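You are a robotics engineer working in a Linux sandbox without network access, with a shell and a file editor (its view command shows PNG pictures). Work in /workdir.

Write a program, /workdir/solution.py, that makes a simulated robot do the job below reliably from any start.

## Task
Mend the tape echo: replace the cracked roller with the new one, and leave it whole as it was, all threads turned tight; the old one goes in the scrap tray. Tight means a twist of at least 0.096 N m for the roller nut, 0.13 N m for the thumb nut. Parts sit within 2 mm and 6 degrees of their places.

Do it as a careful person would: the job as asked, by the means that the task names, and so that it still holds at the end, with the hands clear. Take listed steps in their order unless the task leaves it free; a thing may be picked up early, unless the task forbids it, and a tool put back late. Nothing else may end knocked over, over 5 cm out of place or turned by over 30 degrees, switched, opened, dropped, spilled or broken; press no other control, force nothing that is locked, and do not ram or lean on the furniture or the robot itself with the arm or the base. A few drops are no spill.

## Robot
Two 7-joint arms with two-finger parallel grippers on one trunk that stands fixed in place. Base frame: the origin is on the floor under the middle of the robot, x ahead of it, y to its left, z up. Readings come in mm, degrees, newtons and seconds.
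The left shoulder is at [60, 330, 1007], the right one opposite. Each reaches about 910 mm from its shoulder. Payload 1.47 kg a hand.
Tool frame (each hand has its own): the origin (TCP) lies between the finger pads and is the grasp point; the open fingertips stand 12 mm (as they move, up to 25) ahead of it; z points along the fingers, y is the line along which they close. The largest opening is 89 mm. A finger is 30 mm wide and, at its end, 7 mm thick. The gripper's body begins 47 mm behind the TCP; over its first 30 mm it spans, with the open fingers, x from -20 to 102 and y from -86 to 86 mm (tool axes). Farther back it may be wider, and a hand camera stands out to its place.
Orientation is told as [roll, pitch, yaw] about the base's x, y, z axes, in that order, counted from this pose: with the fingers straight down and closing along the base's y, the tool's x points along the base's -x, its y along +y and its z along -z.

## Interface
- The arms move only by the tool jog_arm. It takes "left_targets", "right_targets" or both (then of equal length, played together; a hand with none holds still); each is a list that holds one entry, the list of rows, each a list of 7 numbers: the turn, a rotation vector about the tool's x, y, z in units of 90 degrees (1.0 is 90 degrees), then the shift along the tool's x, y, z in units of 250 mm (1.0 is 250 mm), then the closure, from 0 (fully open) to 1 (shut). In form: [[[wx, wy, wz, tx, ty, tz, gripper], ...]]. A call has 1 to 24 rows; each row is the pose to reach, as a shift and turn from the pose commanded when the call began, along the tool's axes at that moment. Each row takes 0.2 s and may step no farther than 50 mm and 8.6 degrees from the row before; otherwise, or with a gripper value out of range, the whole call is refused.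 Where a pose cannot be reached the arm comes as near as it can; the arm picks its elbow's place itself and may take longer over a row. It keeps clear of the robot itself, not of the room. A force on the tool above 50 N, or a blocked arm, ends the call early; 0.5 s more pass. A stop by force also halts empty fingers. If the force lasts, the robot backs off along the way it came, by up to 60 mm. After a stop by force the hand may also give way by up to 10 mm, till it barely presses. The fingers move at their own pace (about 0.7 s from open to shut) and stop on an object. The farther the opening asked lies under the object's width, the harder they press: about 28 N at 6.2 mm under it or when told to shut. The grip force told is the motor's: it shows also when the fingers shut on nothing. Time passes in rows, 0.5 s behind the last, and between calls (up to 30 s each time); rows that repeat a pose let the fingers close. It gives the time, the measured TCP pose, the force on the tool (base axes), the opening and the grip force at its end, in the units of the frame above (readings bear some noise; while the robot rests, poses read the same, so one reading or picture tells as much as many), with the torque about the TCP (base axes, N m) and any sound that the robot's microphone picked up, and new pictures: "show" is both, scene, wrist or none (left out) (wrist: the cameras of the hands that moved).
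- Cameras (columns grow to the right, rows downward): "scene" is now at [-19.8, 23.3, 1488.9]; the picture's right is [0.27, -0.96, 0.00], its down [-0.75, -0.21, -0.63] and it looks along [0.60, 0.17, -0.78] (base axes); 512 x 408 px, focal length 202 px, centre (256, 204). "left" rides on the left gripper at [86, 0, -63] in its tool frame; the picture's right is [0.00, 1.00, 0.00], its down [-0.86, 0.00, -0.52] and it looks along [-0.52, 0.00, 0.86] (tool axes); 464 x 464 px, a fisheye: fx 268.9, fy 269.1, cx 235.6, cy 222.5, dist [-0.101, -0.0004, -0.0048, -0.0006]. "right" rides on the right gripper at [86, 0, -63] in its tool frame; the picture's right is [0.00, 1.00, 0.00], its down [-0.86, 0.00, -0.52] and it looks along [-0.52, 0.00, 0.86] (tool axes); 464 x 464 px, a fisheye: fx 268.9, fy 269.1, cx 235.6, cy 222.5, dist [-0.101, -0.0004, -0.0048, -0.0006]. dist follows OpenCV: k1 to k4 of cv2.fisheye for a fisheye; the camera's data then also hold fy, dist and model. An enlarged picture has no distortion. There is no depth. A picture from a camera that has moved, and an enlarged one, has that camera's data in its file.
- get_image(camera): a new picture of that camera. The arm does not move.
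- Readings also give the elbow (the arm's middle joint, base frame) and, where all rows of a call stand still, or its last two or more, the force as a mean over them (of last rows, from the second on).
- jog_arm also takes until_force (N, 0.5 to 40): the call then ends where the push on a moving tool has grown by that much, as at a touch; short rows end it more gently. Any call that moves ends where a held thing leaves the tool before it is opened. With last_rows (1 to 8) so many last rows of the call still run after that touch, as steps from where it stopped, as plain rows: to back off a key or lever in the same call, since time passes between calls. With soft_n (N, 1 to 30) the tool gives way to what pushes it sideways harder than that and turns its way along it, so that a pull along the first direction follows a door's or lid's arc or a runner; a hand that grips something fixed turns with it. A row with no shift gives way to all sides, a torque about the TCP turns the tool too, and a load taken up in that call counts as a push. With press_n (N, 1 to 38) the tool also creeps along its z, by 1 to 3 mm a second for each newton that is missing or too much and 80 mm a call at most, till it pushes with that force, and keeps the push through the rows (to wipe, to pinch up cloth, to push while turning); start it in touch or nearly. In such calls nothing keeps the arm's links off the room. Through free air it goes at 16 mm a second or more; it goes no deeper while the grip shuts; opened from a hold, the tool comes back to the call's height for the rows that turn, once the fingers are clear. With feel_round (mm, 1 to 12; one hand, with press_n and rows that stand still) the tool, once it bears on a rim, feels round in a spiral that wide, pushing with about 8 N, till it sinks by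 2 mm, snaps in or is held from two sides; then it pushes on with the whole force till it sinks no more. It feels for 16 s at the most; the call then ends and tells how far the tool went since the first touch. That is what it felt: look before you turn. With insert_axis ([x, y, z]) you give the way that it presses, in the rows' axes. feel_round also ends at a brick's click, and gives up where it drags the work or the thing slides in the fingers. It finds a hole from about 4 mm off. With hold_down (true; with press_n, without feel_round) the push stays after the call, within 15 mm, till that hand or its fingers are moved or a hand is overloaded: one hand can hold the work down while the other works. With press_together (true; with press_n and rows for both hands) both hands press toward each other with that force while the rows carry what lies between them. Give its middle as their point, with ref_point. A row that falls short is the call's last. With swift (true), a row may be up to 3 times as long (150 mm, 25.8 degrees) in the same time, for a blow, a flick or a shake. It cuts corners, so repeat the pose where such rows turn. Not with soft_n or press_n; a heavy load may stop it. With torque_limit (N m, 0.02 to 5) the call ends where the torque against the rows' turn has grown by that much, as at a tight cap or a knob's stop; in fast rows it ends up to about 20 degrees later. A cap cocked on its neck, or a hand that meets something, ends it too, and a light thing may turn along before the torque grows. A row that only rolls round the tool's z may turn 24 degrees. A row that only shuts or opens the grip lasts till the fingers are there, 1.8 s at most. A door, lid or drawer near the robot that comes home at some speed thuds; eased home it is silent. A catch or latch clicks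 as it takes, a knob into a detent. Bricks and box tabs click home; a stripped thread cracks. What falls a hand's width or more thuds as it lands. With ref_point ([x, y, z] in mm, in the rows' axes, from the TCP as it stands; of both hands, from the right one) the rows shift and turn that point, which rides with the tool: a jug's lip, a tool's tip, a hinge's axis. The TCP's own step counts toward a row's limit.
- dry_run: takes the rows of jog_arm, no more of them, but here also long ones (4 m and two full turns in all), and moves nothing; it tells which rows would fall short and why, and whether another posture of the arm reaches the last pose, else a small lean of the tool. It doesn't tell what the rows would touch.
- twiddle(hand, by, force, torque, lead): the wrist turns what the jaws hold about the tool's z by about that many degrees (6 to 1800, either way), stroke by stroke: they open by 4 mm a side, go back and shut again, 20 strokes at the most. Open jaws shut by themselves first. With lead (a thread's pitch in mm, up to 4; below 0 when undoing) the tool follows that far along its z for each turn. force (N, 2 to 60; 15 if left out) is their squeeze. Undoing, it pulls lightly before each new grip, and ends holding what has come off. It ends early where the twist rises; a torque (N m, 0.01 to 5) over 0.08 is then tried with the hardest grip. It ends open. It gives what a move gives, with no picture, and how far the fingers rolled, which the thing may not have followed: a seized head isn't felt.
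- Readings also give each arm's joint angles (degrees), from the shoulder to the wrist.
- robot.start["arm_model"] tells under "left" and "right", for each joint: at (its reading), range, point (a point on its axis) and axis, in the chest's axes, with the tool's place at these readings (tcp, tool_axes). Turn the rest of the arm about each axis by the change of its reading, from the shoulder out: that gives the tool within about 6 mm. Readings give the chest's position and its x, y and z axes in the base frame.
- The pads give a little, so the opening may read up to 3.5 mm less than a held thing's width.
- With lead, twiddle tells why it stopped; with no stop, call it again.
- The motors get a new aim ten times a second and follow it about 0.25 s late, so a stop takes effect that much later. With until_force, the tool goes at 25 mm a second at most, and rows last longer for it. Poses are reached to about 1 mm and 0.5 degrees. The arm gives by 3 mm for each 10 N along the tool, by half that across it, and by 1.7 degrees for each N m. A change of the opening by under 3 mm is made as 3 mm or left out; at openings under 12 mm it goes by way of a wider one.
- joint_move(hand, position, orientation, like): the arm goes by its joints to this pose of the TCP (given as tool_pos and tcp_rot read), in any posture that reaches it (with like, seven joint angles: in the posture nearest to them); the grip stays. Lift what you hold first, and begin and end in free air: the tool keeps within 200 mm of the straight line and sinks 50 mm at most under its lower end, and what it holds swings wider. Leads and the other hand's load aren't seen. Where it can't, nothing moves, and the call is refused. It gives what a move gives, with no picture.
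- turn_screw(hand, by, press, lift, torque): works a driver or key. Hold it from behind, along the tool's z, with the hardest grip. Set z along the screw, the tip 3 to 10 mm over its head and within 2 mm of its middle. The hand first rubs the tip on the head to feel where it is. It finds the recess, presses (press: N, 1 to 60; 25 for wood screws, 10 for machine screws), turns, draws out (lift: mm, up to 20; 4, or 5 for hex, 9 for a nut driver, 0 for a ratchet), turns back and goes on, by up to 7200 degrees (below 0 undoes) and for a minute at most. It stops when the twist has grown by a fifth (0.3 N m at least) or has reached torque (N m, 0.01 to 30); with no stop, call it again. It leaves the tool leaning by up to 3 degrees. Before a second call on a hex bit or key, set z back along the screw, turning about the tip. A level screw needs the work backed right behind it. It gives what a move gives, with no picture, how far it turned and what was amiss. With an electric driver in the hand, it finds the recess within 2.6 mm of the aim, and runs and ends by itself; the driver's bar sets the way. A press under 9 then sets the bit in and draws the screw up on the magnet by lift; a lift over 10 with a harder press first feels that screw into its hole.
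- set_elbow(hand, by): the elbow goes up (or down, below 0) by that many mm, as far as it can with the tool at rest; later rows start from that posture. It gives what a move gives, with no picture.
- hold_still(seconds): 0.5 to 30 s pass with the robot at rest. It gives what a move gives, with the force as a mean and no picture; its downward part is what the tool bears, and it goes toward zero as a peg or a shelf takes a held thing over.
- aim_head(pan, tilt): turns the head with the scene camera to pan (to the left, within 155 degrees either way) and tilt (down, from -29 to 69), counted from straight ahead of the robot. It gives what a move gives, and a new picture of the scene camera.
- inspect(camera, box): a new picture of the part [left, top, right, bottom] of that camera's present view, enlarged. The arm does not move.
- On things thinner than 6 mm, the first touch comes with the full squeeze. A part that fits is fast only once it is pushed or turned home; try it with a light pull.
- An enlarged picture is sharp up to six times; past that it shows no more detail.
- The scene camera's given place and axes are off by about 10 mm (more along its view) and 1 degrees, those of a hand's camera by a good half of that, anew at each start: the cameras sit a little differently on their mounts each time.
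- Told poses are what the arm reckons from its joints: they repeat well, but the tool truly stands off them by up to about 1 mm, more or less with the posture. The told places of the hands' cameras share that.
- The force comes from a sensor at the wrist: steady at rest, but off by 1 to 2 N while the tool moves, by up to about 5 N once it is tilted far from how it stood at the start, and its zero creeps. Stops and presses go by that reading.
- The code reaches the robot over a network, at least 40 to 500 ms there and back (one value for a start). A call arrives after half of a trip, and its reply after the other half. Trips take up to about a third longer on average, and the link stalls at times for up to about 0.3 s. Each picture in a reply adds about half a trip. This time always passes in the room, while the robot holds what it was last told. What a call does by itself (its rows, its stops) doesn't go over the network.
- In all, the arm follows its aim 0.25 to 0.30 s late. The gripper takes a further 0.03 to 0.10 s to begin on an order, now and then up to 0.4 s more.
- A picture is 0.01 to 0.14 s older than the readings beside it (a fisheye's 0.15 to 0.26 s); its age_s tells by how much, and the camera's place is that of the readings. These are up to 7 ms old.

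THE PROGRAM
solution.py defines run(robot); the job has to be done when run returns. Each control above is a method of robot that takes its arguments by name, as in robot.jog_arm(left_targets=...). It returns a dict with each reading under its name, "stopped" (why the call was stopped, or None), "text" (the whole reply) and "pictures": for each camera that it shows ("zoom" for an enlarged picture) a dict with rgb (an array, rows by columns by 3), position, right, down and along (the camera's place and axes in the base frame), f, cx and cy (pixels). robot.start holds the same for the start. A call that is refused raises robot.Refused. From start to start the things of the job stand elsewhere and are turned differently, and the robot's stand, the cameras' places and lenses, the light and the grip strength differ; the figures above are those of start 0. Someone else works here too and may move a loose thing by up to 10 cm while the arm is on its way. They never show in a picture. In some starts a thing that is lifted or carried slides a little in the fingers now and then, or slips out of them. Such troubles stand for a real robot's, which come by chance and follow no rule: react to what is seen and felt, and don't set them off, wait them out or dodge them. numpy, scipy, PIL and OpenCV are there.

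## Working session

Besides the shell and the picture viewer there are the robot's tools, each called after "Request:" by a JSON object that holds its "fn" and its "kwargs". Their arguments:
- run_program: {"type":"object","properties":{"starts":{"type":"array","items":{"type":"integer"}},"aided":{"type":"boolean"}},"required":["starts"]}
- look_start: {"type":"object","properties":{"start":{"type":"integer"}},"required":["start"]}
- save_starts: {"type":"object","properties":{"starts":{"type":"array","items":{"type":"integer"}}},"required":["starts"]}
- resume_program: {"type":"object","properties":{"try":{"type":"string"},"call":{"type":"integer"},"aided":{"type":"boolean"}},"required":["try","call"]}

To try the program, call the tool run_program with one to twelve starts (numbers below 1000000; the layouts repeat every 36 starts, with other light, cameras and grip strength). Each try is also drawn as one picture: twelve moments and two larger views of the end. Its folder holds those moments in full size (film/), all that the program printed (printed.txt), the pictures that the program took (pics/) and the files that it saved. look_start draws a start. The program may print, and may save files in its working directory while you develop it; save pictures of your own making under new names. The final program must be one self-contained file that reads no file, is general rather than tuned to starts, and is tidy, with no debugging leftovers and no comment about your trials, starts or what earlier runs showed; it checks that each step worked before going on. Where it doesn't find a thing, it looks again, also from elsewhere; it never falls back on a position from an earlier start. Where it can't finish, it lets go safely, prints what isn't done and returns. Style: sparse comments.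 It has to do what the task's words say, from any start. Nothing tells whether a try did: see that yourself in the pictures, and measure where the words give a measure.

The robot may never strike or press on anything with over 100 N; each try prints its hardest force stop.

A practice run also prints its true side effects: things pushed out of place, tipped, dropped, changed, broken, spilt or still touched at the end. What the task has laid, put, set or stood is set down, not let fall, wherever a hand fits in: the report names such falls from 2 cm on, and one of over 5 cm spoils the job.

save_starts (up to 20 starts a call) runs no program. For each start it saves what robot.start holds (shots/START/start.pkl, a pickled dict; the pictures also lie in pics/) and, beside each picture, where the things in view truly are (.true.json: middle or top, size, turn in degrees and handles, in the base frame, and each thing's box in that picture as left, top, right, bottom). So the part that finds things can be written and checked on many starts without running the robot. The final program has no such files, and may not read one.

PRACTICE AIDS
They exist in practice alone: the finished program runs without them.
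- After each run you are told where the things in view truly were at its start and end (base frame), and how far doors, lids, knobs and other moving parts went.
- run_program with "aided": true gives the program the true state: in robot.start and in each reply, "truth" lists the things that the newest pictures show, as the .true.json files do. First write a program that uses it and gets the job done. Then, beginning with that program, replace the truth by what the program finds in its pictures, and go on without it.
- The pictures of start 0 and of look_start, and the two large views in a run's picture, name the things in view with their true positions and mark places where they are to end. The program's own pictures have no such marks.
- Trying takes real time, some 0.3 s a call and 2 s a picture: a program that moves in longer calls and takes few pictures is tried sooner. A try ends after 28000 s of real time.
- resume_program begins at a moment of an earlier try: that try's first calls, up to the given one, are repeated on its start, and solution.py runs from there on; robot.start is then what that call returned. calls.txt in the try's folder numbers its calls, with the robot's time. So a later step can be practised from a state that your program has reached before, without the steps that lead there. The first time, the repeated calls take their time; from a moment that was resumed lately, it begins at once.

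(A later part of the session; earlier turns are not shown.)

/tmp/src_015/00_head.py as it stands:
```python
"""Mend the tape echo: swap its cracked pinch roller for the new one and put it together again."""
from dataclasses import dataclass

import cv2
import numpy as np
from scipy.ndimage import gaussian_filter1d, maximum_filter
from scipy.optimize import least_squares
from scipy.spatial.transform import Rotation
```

```bash
cd /workdir; ls; wc -l src/*.py
```

```text
__pycache__
build
dev
old
pics
runs
shots
solution.py
src
start0
   11 src/00_head.py
  109 src/05_parts.py
  124 src/10_view.py
  102 src/20_find.py
   63 src/25_askew.py
  218 src/30_hand.py
  342 src/40_bench.py
  426 src/50_job.py
 1395 total
```

```bash
cd /workdir; cat src/00_head.py src/05_parts.py src/10_view.py
```

```text
"""Mend the tape echo: swap its cracked pinch roller for the new one and put it together again."""
from contextlib import suppress
from dataclasses import dataclass, replace

import cv2
import numpy as np
from scipy.linalg import block_diag
from scipy.ndimage import gaussian_filter1d, maximum_filter
from scipy.optimize import least_squares
from scipy.spatial.transform import Rotation

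UP = np.array([0.0, 0.0, 1.0])
DOWN = np.diag([-1.0, 1.0, -1.0])

# The echo's own frame lies on the table midway between the two studs, x to its back, y to its left (mm).
DECK, COVER_TOP, STUD_TIP, SPINDLE_TIP = 56.0, 99.0, 107.0, 89.2
STUD_Y, SPINDLE_Y = 75.0, -25.0
# Boxes as x from, x to, y from, y to, top.
BODY = (-60, 150, -150, 150, DECK)
CHAMBER = (62, 135, -102, 102, 73)
FITTINGS = ((-77, -60, -50, 50, 42), (17, 26, -105, 105, 76), (3, 18, 8, 63, 72), (-6, 6, 69, 81, STUD_TIP),
            (-6, 6, -81, -69, STUD_TIP), (-4, 4, -29, -21, SPINDLE_TIP))
TRAY_X, TRAY_Y, TRAY_FLOOR, TRAY_RIM = 45.0, 60.0, 4.0, 25.0
LANE = -38.0        # x of the clear strip along the deck
HEADROOM = 19.0     # kept over all that the hand or its load passes
CRUISE = STUD_TIP + HEADROOM
TRIES = 8


class Trouble(Exception):
    """A step has not worked out."""


class Missing(Trouble):
    """A part has been looked for everywhere in vain."""


def turn_z(yaw):
    return Rotation.from_euler("z", yaw, degrees=True).as_matrix()


def righting(axis):
    """The rotation vector, in degrees, that sets an axis upright."""
    hinge = np.cross(axis, UP)
    return np.degrees(hinge / np.sinc(np.arccos(np.clip(axis[2], -1, 1)) / np.pi))


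def apart(a, b):
    return float(np.hypot(a[0] - b[0], a[1] - b[1]))


def level(place, z):
    return np.array([place[0], place[1], z], float)


def circle(radius, count=96, y=0.0, z=0.0):
    """Points and outward normals along a circle."""
    angles = np.arange(count) * 2 * np.pi / count
    ways = np.stack([np.cos(angles), np.sin(angles), 0 * angles], -1)
    return np.array([radius * ways + [0, y, z], ways])


def rectangle(x0, x1, y0, y1, pitch):
    """Points and outward normals along a rectangle."""
    xs, ys = np.arange(x0 + pitch / 2, x1, pitch), np.arange(y0 + pitch / 2, y1, pitch)
    edges = [((x, y, 0), (0, way, 0)) for y, way in ((y0, -1), (y1, 1)) for x in xs]
    edges += [((x, y, 0), (way, 0, 0)) for x, way in ((x0, -1), (x1, 1)) for y in ys]
    return np.array(edges, float).swapaxes(0, 1)


@dataclass(frozen=True, eq=False)
class Kind:
    width: float
    height: float
    edges: tuple            # the outlines on its top, the sharpest first
    warmth: tuple = (-1, 1)  # how much more red than blue its face may be
    bite: float = 2.0       # height of the fingertips over its underside in a grip
    aside: float = 0.0      # how far off the fingers' middle it is held, to spare the tape
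    eye: float = 3.3        # radius of the ring in its middle
    length: float = 0.0     # if it is not round
    hollow: float = 0.0     # depth of the recess under its top
    twist: float = 0.0      # N m to which it is tightened

    @property
    def span(self):
        """The length of its middle line."""
        return max(0.0, self.length - self.width)

    @property
    def asides(self):
        """How far off the fingers' middle it may be taken where it is hemmed in."""
        return [way * offset for offset in (6, 11, *np.arange(20, self.span / 2, 10)) for way in (-1, 1)]

    @property
    def opening(self):
        """The opening with which the fingers pass round it."""
        return self.width + 9


BORE = np.hstack([circle(3.3, 48, z=-1), circle(4.3, 48)])
LID = np.hstack([rectangle(-27.8, 27.8, -91.8, 91.8, 2), *(circle(3.75, 24, y) for y in (-STUD_Y, STUD_Y)),
                 *(rectangle(x - 0.9, x + 0.9, -50.5, 50.5, 3.5) for x in (-6, 0, 6))])
THUMB_NUT = Kind(24, 12, (circle(3.3), circle(11.4)), twist=0.2)
ROLLER_NUT = Kind(21, 10, (circle(3.3), circle(10.0)), twist=0.15)
COLLAR = Kind(17, 8, (np.hstack([BORE, circle(8.45, 48), circle(9, 48, z=-0.55)]),))
NEW_ROLLER = Kind(27, 14, (circle(7.0), BORE, circle(13.8, z=-0.8)), warmth=(-1, 0.3), bite=7, aside=5, eye=7)
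OLD_ROLLER = replace(NEW_ROLLER, warmth=(0.13, 1))
COVER = Kind(56, 15, (LID,), bite=3, length=184, hollow=12)


@dataclass(eq=False)
class Part:
    name: str
    kind: Kind
    seat: np.ndarray        # places are those of the middle of the underside
    tip: float              # level of the end of the stud or spindle that it sits on
    place: np.ndarray
    yaw: float = 0.0
    fitted: bool = True
    lost: bool = False


def camera_axes(picture):
    return np.array([picture["right"], picture["down"], picture["along"]], float)


class View:
    """A picture with its camera; mount is the correction (turn in degrees, shift in mm, camera axes)."""

    def __init__(self, picture, mount=None):
        self.picture = picture
        self.rgb = np.ascontiguousarray(picture["rgb"], np.float32)
        told = camera_axes(picture)
        mount = np.zeros(6) if mount is None else mount
        self.axes = Rotation.from_rotvec(mount[:3], degrees=True).as_matrix().T @ told
        self.origin = np.array(picture["position"], float) + mount[3:] @ told
        self.focal = np.array([picture["f"], picture.get("fy", picture["f"])], float)
        self.centre = np.array([picture["cx"], picture["cy"]], float) - 0.5
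        self.bend = picture["dist"] if picture.get("model") == "fisheye" else None

    def project(self, points):
        v = (np.asarray(points, float) - self.origin) @ self.axes.T
        side = np.maximum(np.hypot(v[..., 0], v[..., 1]), 1e-9)
        angle = np.arctan2(side, v[..., 2])
        if self.bend is None:
            spread = np.tan(np.minimum(angle, 1.5))
        else:
            spread = angle * (1 + sum(k * angle ** (2 * i + 2) for i, k in enumerate(self.bend)))
            spread = np.where(angle < 1.02, spread, 10.0)
        return self.centre + self.focal * v[..., :2] * (spread / side)[..., None]

    def inside(self, pixels, margin=1):
        rows, cols = self.rgb.shape[:2]
        return np.all((pixels >= margin) & (pixels <= np.array([cols, rows]) - 1 - margin), -1)

    def sample(self, points):
        """Colours at points of the room, and which of them the picture shows."""
        pixels = self.project(points)
        grid = pixels.reshape(-1, pixels.shape[-2], 2).astype(np.float32)
        colours = cv2.remap(self.rgb, grid, None, cv2.INTER_LINEAR, borderMode=cv2.BORDER_REPLICATE)
        return colours.reshape(pixels.shape[:-1] + (3,)), self.inside(pixels)

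    def grain(self, point):
        """Millimetres per pixel at a point."""
        return np.linalg.norm(np.asarray(point) - self.origin) / self.focal[0]


def level_grid(centre, half, step):
    n = int(np.ceil(half / step))
    x, y = np.meshgrid(*[np.arange(-n, n + 1) * step] * 2, indexing="ij")
    return np.asarray(centre, float) + np.stack([x, y, 0 * x], -1)


def edge_field(colours, shown):
    """Edge strength, levelled off to 0..1, times the doubled angle of the edge's normal."""
    soft = cv2.GaussianBlur(np.sqrt(colours + 4), (0, 0), 1.1)
    gx, gy = np.gradient(soft, axis=(0, 1))
    field = ((gx + 1j * gy) ** 2).sum(-1)
    size = np.abs(field)
    floor = max(6 * np.median(size[shown]), 0.004) if shown.any() else 1.0
    return field / (size + floor) * cv2.erode(shown.astype(np.uint8), np.ones((5, 5), np.uint8))


def match_edges(field, offsets, normals):
    """Summed agreement of the field with a shape's edges (offsets in cells), for each cell as the shape's origin."""
    n = int(np.ceil(np.abs(offsets).max())) + 1
    kernel = np.zeros((2 * n + 1, 2 * n + 1), complex)
    cells = np.rint(offsets).astype(int) + n
    np.add.at(kernel, (cells[:, 0], cells[:, 1]), (normals[:, 0] + 1j * normals[:, 1]) ** 2)
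    return sum(cv2.filter2D(np.float32(f(field)), -1, np.float32(f(kernel)), borderType=cv2.BORDER_CONSTANT)
               for f in (np.real, np.imag))


def match_shape(view, layers, centre, half, step, yaws, count=1):
    """The best scores, places and yaws of a shape, given as (height, edges) layers over the level of centre."""
    size = max(np.linalg.norm(edges[0], axis=1).max() for _, edges in layers)
    total = sum(len(edges[0]) for _, edges in layers)
    grid = level_grid(centre, half + size + 3 * step, step)
    scores = np.zeros((len(yaws), *grid.shape[:2]))
    for height, edges in layers:
        field, ray = edge_field(*view.sample(grid + height * UP)), centre + height * UP - view.origin
        for score, yaw in zip(scores, yaws):
            points, normals = edges @ turn_z(yaw).T
            score += match_edges(field, (points - points[:, 2:] * ray / ray[2]) / step, normals) / total
    score = np.where(np.abs(grid - centre).max(-1) <= half, scores.max(0), -2)
    peaks = score == maximum_filter(score, 2 * int(4 / step) + 3)
    order = np.argsort(-score[peaks])[:count]
    return list(zip(score[peaks][order], grid[peaks][order], np.asarray(yaws, float)[scores.argmax(0)[peaks][order]]))


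def edge_offsets(view, points, normals, band):
    """How far along its normal each point is from the picture's nearest strong edge, and how clear that is."""
    step = max(0.04, 0.5 * view.grain(points.mean(0)))
    n = int(np.ceil(band / step)) + 3
    offsets = np.arange(-n, n + 1) * step
    colours, shown = view.sample(points[:, None] + normals[:, None] * offsets[:, None])
    slope = np.linalg.norm(gaussian_filter1d(colours, 1.5, axis=1, order=1, mode="nearest"), axis=-1)
    slope[~shown.all(1)] = 0
    k = 3 + (slope * np.exp(-0.5 * (offsets / band) ** 2))[:, 3:-3].argmax(1)
    a, b, c = (slope[np.arange(len(points)), k + i] for i in (-1, 0, 1))
    fine = np.clip(0.5 * (a - c) / np.minimum(a - 2 * b + c, -1e-6), -1, 1)
    return offsets[k] + step * fine, np.minimum(b / (0.5 * np.median(b) + 0.3), 1), step


def fit_edges(view, edges, place, yaw, slack, axes=np.eye(3)):
    """Move a flat shape onto the picture's edges. Gives its shift (mm), turn (degrees) and swell (mm) as seven
    numbers, held back by their slack along the given axes, and the share of its edges that agree."""
    frame = block_diag(axes, axes, 1)
    change, hold = np.zeros(7), frame @ np.diag(0.04 / np.square(slack)) @ frame.T
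    for band in (1.0, 0.7, 0.5, 0.5):
        turn = Rotation.from_rotvec(change[3:6], degrees=True).as_matrix() @ turn_z(yaw)
        normals = edges[1] @ turn.T
        arms = edges[0] @ turn.T + change[6] * normals
        rays = place + change[:3] + arms - view.origin
        offsets, clear, step = edge_offsets(view, view.origin + rays, normals, band)
        ways = normals - turn[:, 2] * ((normals * rays).sum(1) / (rays @ turn[:, 2]))[:, None]
        design = np.column_stack([ways, np.radians(np.cross(arms, ways)), np.ones(len(ways))])
        update = np.zeros(7)
        for spread in (band, 0.3, 0.2, 0.12, 0.12):
            weight = clear / (1 + ((offsets - design @ update) / max(spread, step)) ** 2) ** 2
            update = np.linalg.solve(design.T @ (design * weight[:, None]) + hold,
                                     design.T @ (weight * offsets) - hold @ change)
        change += update
    return change, weight.mean()
```

```bash
cd /workdir; cat src/50_job.py
```

```text
class Grip:
    """How a part lies in the fingers; noted while it still stands where it was taken."""

    def __init__(self, hand, part, view=None, tilt=(0, 0, 0)):
        self.hand, self.kind, self.view = hand, part.kind, view
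        self.place, self.yaw = part.place, part.yaw
        self.tcp, self.axes = hand.measured()
        self.first = view and find_lie(view, self.kind, self.place, self.yaw, self.axes)
        self.frame = self.axes.T @ Rotation.from_rotvec(tilt, degrees=True).as_matrix() @ turn_z(self.yaw)
        if view:
            hand.point = (self.place - self.tcp) @ self.axes

    def check(self):
        """Allow for a slide in the fingers, as far as the part can be made out between them."""
        if self.first is None:
            return
        now = find_lie(self.hand.look_again(self.view), self.kind, self.place, self.yaw, self.axes)
        if now is not None and np.abs(now - self.first).max() > 0.7:
            shift, tilt = np.split(now - self.first, 2)
            tilt, tall = Rotation.from_rotvec(tilt, degrees=True).as_matrix(), self.kind.height * UP
            self.hand.point = (self.place + tall + shift - tilt @ tall - self.tcp) @ self.axes
            self.frame = self.axes.T @ tilt @ turn_z(self.yaw)

    def outline(self):
        """Points that fill the part's underside, from its middle along the tool's axes."""
        x, y = np.meshgrid(np.linspace(-0.5, 0.5, 5) * self.kind.width,
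                           np.linspace(-0.5, 0.5, 15) * (self.kind.width + self.kind.span))
        return np.stack([x, y, 0 * x], -1).reshape(-1, 3) @ self.frame.T

    def lean(self, turn):
        """The lean of the tool that sets the part upright."""
        return righting(self.hand.attitude(turn, np.zeros(3)) @ self.frame[:, 2])

    def turn_for(self, yaw):
        """The turn of the hand that gives the part this yaw."""
        way = self.hand.attitude(self.hand.turn, self.lean(self.hand.turn)) @ self.frame[:, 0]
        return self.hand.turn + self.hand.sign * ((yaw - np.degrees(np.arctan2(way[1], way[0])) + 180) % 360 - 180)


class Job(Bench):
    """The handling of the parts. A step raises Trouble where it fails, and can then be begun again."""

    def prepare(self):
        for hand in self.hands:
            hand.rest()
        self.find_echo()
        nuts = {hand.side: self.persist(self.calibrate, hand)
                for hand in sorted(self.hands, key=lambda hand: hand is not self.busy)}
        across = nuts["left"] - nuts["right"]
        if abs(np.linalg.norm(across) - 2 * STUD_Y) > 5:
            raise Trouble("the thumb nuts are not where they belong")
        self.origin = (nuts["left"] + nuts["right"]) / 2 - COVER_TOP * UP
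        self.yaw = np.degrees(np.arctan2(-across[0], across[1]))

        def fitted(name, kind, y, z, tip):
            return Part(name, kind, self.at(0, y, z), self.origin[2] + tip, self.at(0, y, z), self.yaw)

        self.parts = [fitted("left thumb nut", THUMB_NUT, STUD_Y, COVER_TOP, STUD_TIP),
                      fitted("right thumb nut", THUMB_NUT, -STUD_Y, COVER_TOP, STUD_TIP),
                      fitted("head cover", COVER, 0, COVER_TOP - COVER.height, STUD_TIP),
                      fitted("roller nut", ROLLER_NUT, SPINDLE_Y, 82, SPINDLE_TIP),
                      fitted("spacer collar", COLLAR, SPINDLE_Y, 74, SPINDLE_TIP),
                      fitted("cracked roller", OLD_ROLLER, SPINDLE_Y, 60, SPINDLE_TIP),
                      fitted("new roller", NEW_ROLLER, SPINDLE_Y, 60, SPINDLE_TIP)]
        roller = self.parts[-1]
        roller.fitted, roller.lost = False, True
        self.map_table(roller)
        if roller.lost or not self.approach(self.use(self.nearest(roller.place)), roller):
            self.persist(self.locate, roller)

    def persist(self, step, *arguments):
        for self.attempt in range(TRIES):
            try:
                return step(*arguments)
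            except Trouble as trouble:
                print(f"Trouble: {trouble}.")
                self.recover()
                if self.attempt == TRIES - 1 or isinstance(trouble, Missing):
                    raise

    def recover(self):
        """Empty the working hand and lift it clear."""
        hand = self.busy
        for lay_down in (self.park, self.park, self.let_go):
            if hand.load:
                with suppress(Trouble):
                    hand.go(hold=3)
                    lay_down(hand, hand.load)
        if hand.load:
            raise Trouble(f"the {hand.load.name} cannot be laid down")
        if hand.closure == 1:
            hand.fingers(hand.read("opening") + 9)
        self.rise(hand)

    def carry(self, hand, place, turn):
        """Bring the load over a place, low above all that lies between and round the echo's works."""
        part, corners = hand.load, [hand.place, place]
        if apart(*corners) > 40 and max(map(self.support, corners)) >= DECK:
            corners[1:1] = [self.at(LANE, np.clip(self.local(end)[1], -190, 190), 0) for end in corners
                            if part.kind not in (THUMB_NUT, COVER) or apart(end, part.seat) > 10]
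        along = np.cumsum([0, *map(apart, corners, corners[1:])])
        shares = np.linspace(0, 1, 2 + int(max(along[-1] / 20, abs(turn - hand.turn) / 7)))
        xs, ys = (np.interp(shares * along[-1], along, values) for values in np.transpose(corners)[:2])
        turns = hand.turn + shares * (turn - hand.turn)
        outline = np.vstack([gripper_points(part.kind.width, False) - hand.point, self.grip.outline()])
        least = []
        for x, y, turned in zip(xs, ys, turns):
            axes = hand.attitude(turned, hand.lean_for(np.array([x, y, self.origin[2] + DECK]), turned))
            least.append(self.headroom(outline @ axes.T + [x, y, 0], part))
        least[0], least[-1] = max(least[0], hand.place[2]), max(least[-1], (place + self.standoff)[2])
        rows = np.arange(len(shares))
        zs = (least - 20 * np.maximum(np.abs(rows - rows[:, None]) - 1, 0)).max(1)
        stops = np.column_stack([xs, ys, zs, turns])
        hand.follow([np.r_[stop, hand.lean_for(stop[:3], stop[3])] for stop in stops], 30)
        hand.straighten()

    def let_go(self, hand, part):
        """For want of a better place, lower the part onto the deck."""
        self.carry(hand, self.at(LANE, 0, DECK), self.grip.turn_for(self.yaw) if part.kind.length else hand.turn)
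        hand.go(self.at(LANE, 0, DECK - 10), step=2.5, until_force=4)
        part.place, part.yaw, part.fitted, part.lost = hand.actual, self.yaw, False, True
        self.release(hand, part)

    def hover(self, hand, part, turn):
        if abs(turn - hand.turn) > 5:
            self.over(hand, part.place, turn)
        if hand.lower(part.place + self.standoff, turn) or not self.measure(hand, part, 6):
            part.lost = True
            raise Trouble(f"the {part.name} is no longer where it was")

    def grasp(self, hand, part):
        """Lower the open fingers round the part and shut them."""
        turn = hand.turn
        if part.kind.length:
            turn += (hand.sign * part.yaw - turn) % 180 - 90
        lean = hand.lean_for(part.place, turn)
        sunk = 15 * np.sin(np.radians(np.linalg.norm(lean))) + 2 - part.kind.bite
        place = part.place + max(0, sunk) * UP
        self.close_on(hand, part, place, turn, lean, (part.kind.height + 3) * UP)

    def close_on(self, hand, part, place, turn, lean, run_up):
        if hand.lower(place + run_up, turn, lean) or hand.go(place, lean=lean, step=4, until_force=8):
            hand.go(hand.place + run_up, lean=hand.lean)
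            part.lost = True
            raise Trouble(f"the fingers have met something at the {part.name}")
        hand.fingers(0)
        if not hand.holds(part):
            hand.fingers(part.kind.opening)
            part.lost = True
            raise Trouble(f"the fingers have missed the {part.name}")

    def tip_over(self, hand, part, lean, depth):
        """Lay the part down with the hand leaning that far, camera up; its middle is then depth over the table."""
        hand.load, self.grip = part, Grip(hand, part)
        self.grip.frame = Rotation.from_euler("y", 180 - lean, degrees=True).as_matrix()
        hand.point = hand.point - depth * self.grip.frame[:, 2]
        self.park(hand, part)

    def set_right(self, part, pose):
        """Take up a part that is askew and lay it down; one on its side is laid leaning, so that it tips over flat."""
        kind, middle, axes = part.kind, pose[:3], pose_axes(pose)
        hand, tilt = self.use(self.nearest(middle)), -righting(axes[:, 2] * np.sign(axes[2, 2]))
        angle = np.linalg.norm(tilt)
        part.yaw = pose[5] if kind.length else np.degrees(np.arctan2(tilt[1], tilt[0]))
        lean = hand.lean_for(middle, 180) if angle > 50 else tilt * min(1, 30 / angle)
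        turns = sorted(hand.turns(middle, part.yaw + 90, 180), key=lambda turn: abs(turn - 170))
        grips = [(turn, np.array([aside, 0, fingertip(kind.width) - 4]))
                 for aside in (0, *kind.asides) for turn in turns]
        rooms = [self.room(part, middle, hand.attitude(turn, lean), point) for turn, point in grips]
        if max(rooms) < 0.5:
            raise Trouble(f"the fingers have no room beside the {part.name}")
        turn, hand.point = grips[np.minimum(rooms, 4).argmax()]
        hand.fingers(kind.opening)
        self.over(hand, middle, turn)
        self.close_on(hand, part, middle, turn, lean, -30 * hand.attitude(turn, lean)[:, 2])
        if angle > 50:
            self.tip_over(hand, part, 40, max(0.35 * (kind.width + kind.height), 0.65 * (20 + hand.point[0])))
            return
        hand.load, self.grip = part, Grip(hand, part, tilt=tilt)
        hand.point = hand.point - kind.height / 2 * self.grip.frame[:, 2]
        hand.go(hand.place + 30 * UP, lean=lean, step=8)
        self.park(hand, part)

    def stand_on_rim(self, nut):
        """Turn a nut a quarter over, so that it will be set right with its other face up."""
        hand = self.use(self.nearest(nut.place))
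        if not self.approach(hand, nut):
            raise Trouble(f"the {nut.name} is no longer where it was")
        self.hover(hand, nut, self.best_grip(hand, nut, nut.place)[0])
        lean = 18 * np.cross(UP, hand.attitude(hand.turn, np.zeros(3))[:, 0])
        hand.point = np.array([0, 0, fingertip(nut.kind.width) + 0.5])
        self.close_on(hand, nut, nut.place + nut.kind.height / 2 * UP, hand.turn, lean, 20 * UP)
        self.tip_over(hand, nut, 58, nut.kind.width / 2 + 1)

    def locate(self, part):
        """Find a lost part, and see that it lies flat."""
        pose = self.search(part)
        if pose is not None:
            self.set_right(part, pose)
        if part.lost:
            raise Trouble(f"the {part.name} is not where it was laid")

    def note_grip(self, hand, part):
        hand.load = part
        self.grip = Grip(hand, part, self.measure(hand, part, 6))

    def pick(self, part, hand=None):
        """Take up a loose part."""
        if part.lost or not self.approach(self.use(hand or self.nearest(part.place)), part):
            self.locate(part)
            raise Trouble(f"the {part.name} has been found in another place")
        hand = self.busy
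        turn, hand.point[0], room = self.best_grip(hand, part, part.place)
        if room < 0.5:
            raise Trouble(f"the fingers have no room beside the {part.name}")
        self.hover(hand, part, turn)
        self.grasp(hand, part)
        self.note_grip(hand, part)
        hand.go(hand.place + 15 * UP, lean=hand.lean, step=8)
        return hand

    def set_down(self, hand, part, place, turn):
        self.carry(hand, place, turn)
        self.grip.check()
        if part.kind.length:
            turn = self.grip.turn_for(self.yaw)
        lean = self.grip.lean(turn)
        landed = (hand.lower(place + 30 * UP, turn, lean)
                  or hand.go(place + 6 * UP, lean=lean, step=5, until_force=5)
                  or hand.go(place - 6 * UP, lean=lean, step=1.6, until_force=3))
        if not landed or hand.actual[2] > place[2] + 7:
            self.bare &= np.linalg.norm((self.grid - place)[..., :2], axis=-1) > 30
            raise Trouble(f"the {part.name} has not come to stand")
        part.place, part.yaw, part.fitted = level(hand.actual, place[2]), self.yaw, False
        self.release(hand, part)

    def release(self, hand, part):
        hand.load = None
        hand.fingers(part.kind.opening)
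        hand.go(hand.place + self.standoff, step=20)

    def park(self, hand, part, hands=()):
        steep = np.linalg.norm(self.grip.lean(hand.turn)) > 25
        turns = [self.grip.turn_for(self.yaw)] if part.kind.length else [180] * int(steep)
        self.set_down(hand, part, *self.free_spot(hand, part, [hand, *hands], turns))
        part.lost = not self.measure(hand, part)

    def fetch(self, hand, part):
        """Get a loose part squarely into the hand, by way of a free spot if it lies too far off or hemmed in."""
        for _ in range(3):
            near = not part.lost and apart(hand.shoulder, part.place) < 700
            holder = self.pick(part, hand if near else None)
            if near and abs(hand.point[0] - part.kind.aside) < 3:
                return
            self.park(holder, part, [hand])
        raise Trouble(f"the {part.name} is not to be gripped squarely")

    def unscrew(self, hand, nut):
        for _ in range(6):
            hand.twiddle(-1800)
            if hand.holds(nut):
                hand.load, self.grip = nut, Grip(hand, nut)
                return
        raise Trouble(f"the {nut.name} does not come off")

    def take_hold(self, part):
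        """Grip a part that is on its stud or spindle."""
        hand = self.use(self.nearest(part.seat))
        if not self.approach(hand, part):
            part.lost = True
            raise Trouble(f"the {part.name} is not on its seat")
        self.hover(hand, part, self.seat_turn(hand, part))
        self.grasp(hand, part)
        return hand

    def lift_off(self, part):
        hand = self.take_hold(part)
        if part.kind.twist:
            for other in self.parts:
                if apart(other.seat, part.seat) < 1:
                    other.seat = level(part.place, other.seat[2])
            self.unscrew(hand, part)
        else:
            if part.kind.length:
                part.seat, self.yaw = level(part.place, part.seat[2]), part.yaw
            self.note_grip(hand, part)
        if hand.go(level(hand.place, max(part.tip + 4, hand.place[2] + 2)), step=4, until_force=15):
            self.release(hand, part)
            part.lost = True
            raise Trouble(f"the {part.name} sticks")
        part.fitted = False
        return hand

    def take_off(self, part, *hands):
        if part.lost:
            self.locate(part)
        if part.fitted:
            self.park(self.lift_off(part), part, hands)
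        elif self.local(part.place)[2] > DECK / 2:
            self.park(self.pick(part), part, hands)
        if part.lost:
            raise Trouble(f"the {part.name} is not where it was laid")

    def spot_tray(self, hand):
        """Bring the load over the tray, wherever that stands now."""
        tiles = [self.at(-40, hand.sign * y, 0) for y in (280, 400, 150)]
        for centre in [self.tray, self.tray] * (self.tray is not None) + tiles:
            for _ in range(3):
                self.carry(hand, level(centre, self.origin[2] + 60), 30)
                seen = find_tray(hand.survey(), level(centre, self.origin[2]), 300)
                if seen is None:
                    break
                self.tray, self.tray_yaw = seen
                if apart(self.tray, centre) < 15:
                    return
                centre = self.tray
        raise Trouble("the scrap tray is nowhere to be seen")

    def discard(self, part):
        hand = self.nearest(self.at(0, 280, 0) if self.tray is None else self.tray)
        if part.lost:
            self.locate(part)
        if part.fitted and self.nearest(part.seat) is hand:
            self.lift_off(part)
        else:
            self.take_off(part, hand)
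            self.fetch(hand, part)
        self.spot_tray(hand)
        self.set_down(hand, part, self.tray, 30)
        if not self.measure(hand, part):
            part.lost = True
            raise Trouble(f"the {part.name} is not in the tray")

    def insert(self, hand, part, turn):
        """Lower the held part over the end of its stud or spindle: to its seat, or a nut to its first thread."""
        entry = part.tip - part.kind.hollow
        goal = entry - 1.2 if part.kind.twist else part.seat[2]
        self.carry(hand, part.seat, turn)
        self.grip.check()
        if np.linalg.norm(self.grip.lean(turn)) > 4:
            raise Trouble(f"the {part.name} does not lie straight in the fingers")
        if part.kind.length:
            turn = self.grip.turn_for(self.yaw)
        hand.go(level(part.seat, part.tip + 4), turn, step=5, until_force=4)
        hand.settle()
        hand.go(level(part.seat, goal - 3), step=1.6, until_force=4)
        for _ in range(3):
            if hand.actual[2] < goal + 0.7:
                return
            hand.go(hold=2, press_n=6, feel_round=3)
            if part.kind.twist:
                return
            hand.go(level(hand.place, goal - 3), step=1.6, until_force=6)
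        if hand.actual[2] > goal + 2:
            raise Trouble(f"the {part.name} does not go home")

    def start_thread(self, hand, nut):
        """Turn the nut on under a light push, and try it with a pull."""
        self.insert(hand, nut, 160 + 130 * hand.sign)
        hand.go(turn=160 - 130 * hand.sign, press_n=4)
        hand.go(hand.place + 1.5 * UP)
        if not hand.go(hand.place + 7 * UP, step=1.2, until_force=4):
            raise Trouble(f"the {nut.name} has not caught its thread")
        hand.go(hand.place - 0.7 * UP)

    def tighten(self, hand, nut):
        for _ in range(6):
            hand.twiddle(1800, torque=nut.kind.twist)
            if "twist" in (hand.reply["stopped"] or ""):
                hand.go(hand.place + self.standoff, step=20)
                return
        raise Trouble(f"the {nut.name} does not come tight")

    def put_on(self, part):
        hand = self.nearest(part.seat)
        if part.lost:
            self.locate(part)
        if part.fitted and not part.kind.twist:
            self.park(self.lift_off(part), part)
        if not part.fitted:
            self.fetch(hand, part)
            if part.kind.twist:
                self.start_thread(hand, part)
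            else:
                turn = self.grip.turn_for(self.yaw) if part.kind.length else self.seat_turn(hand, part)
                self.insert(hand, part, turn)
            part.place, part.yaw, part.fitted = level(part.seat, hand.actual[2]), self.yaw, True
            self.release(hand, part)
        if part.kind.twist:
            self.tighten(self.take_hold(part), part)
        rise = self.gauge(self.use(hand), part)
        if rise is None or abs(rise) > 1.5:
            part.lost = True
            raise Trouble(f"the {part.name} is not on its seat")
        part.place = part.seat

    def steps(self):
        left_nut, right_nut, cover, roller_nut, collar, old, new = self.parts
        return [*((f"taking off the {part.name}", self.take_off, part)
                  for part in (left_nut, right_nut, cover, roller_nut, collar)),
                (f"laying the {old.name} in the scrap tray", self.discard, old),
                *((f"fitting the {part.name}", self.put_on, part)
                  for part in (new, collar, roller_nut, cover, right_nut, left_nut))]


def run(robot):
    job = Job(robot)
    todo = ["everything"]
    try:
        job.prepare()
        steps = job.steps()
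        todo = [name for name, _, _ in steps]
        for _, step, part in steps:
            job.persist(step, part)
            todo.pop(0)
    except (Trouble, robot.Refused) as trouble:
        print(f"Stopped: {trouble}. Not done: {', '.join(todo)}.")
    try:
        if job.busy:
            job.rest(job.busy)
    except (Trouble, robot.Refused) as trouble:
        print(f"The hand is not back at rest: {trouble}.")
    if not todo:
        print("The roller is replaced and the echo is closed.")
```

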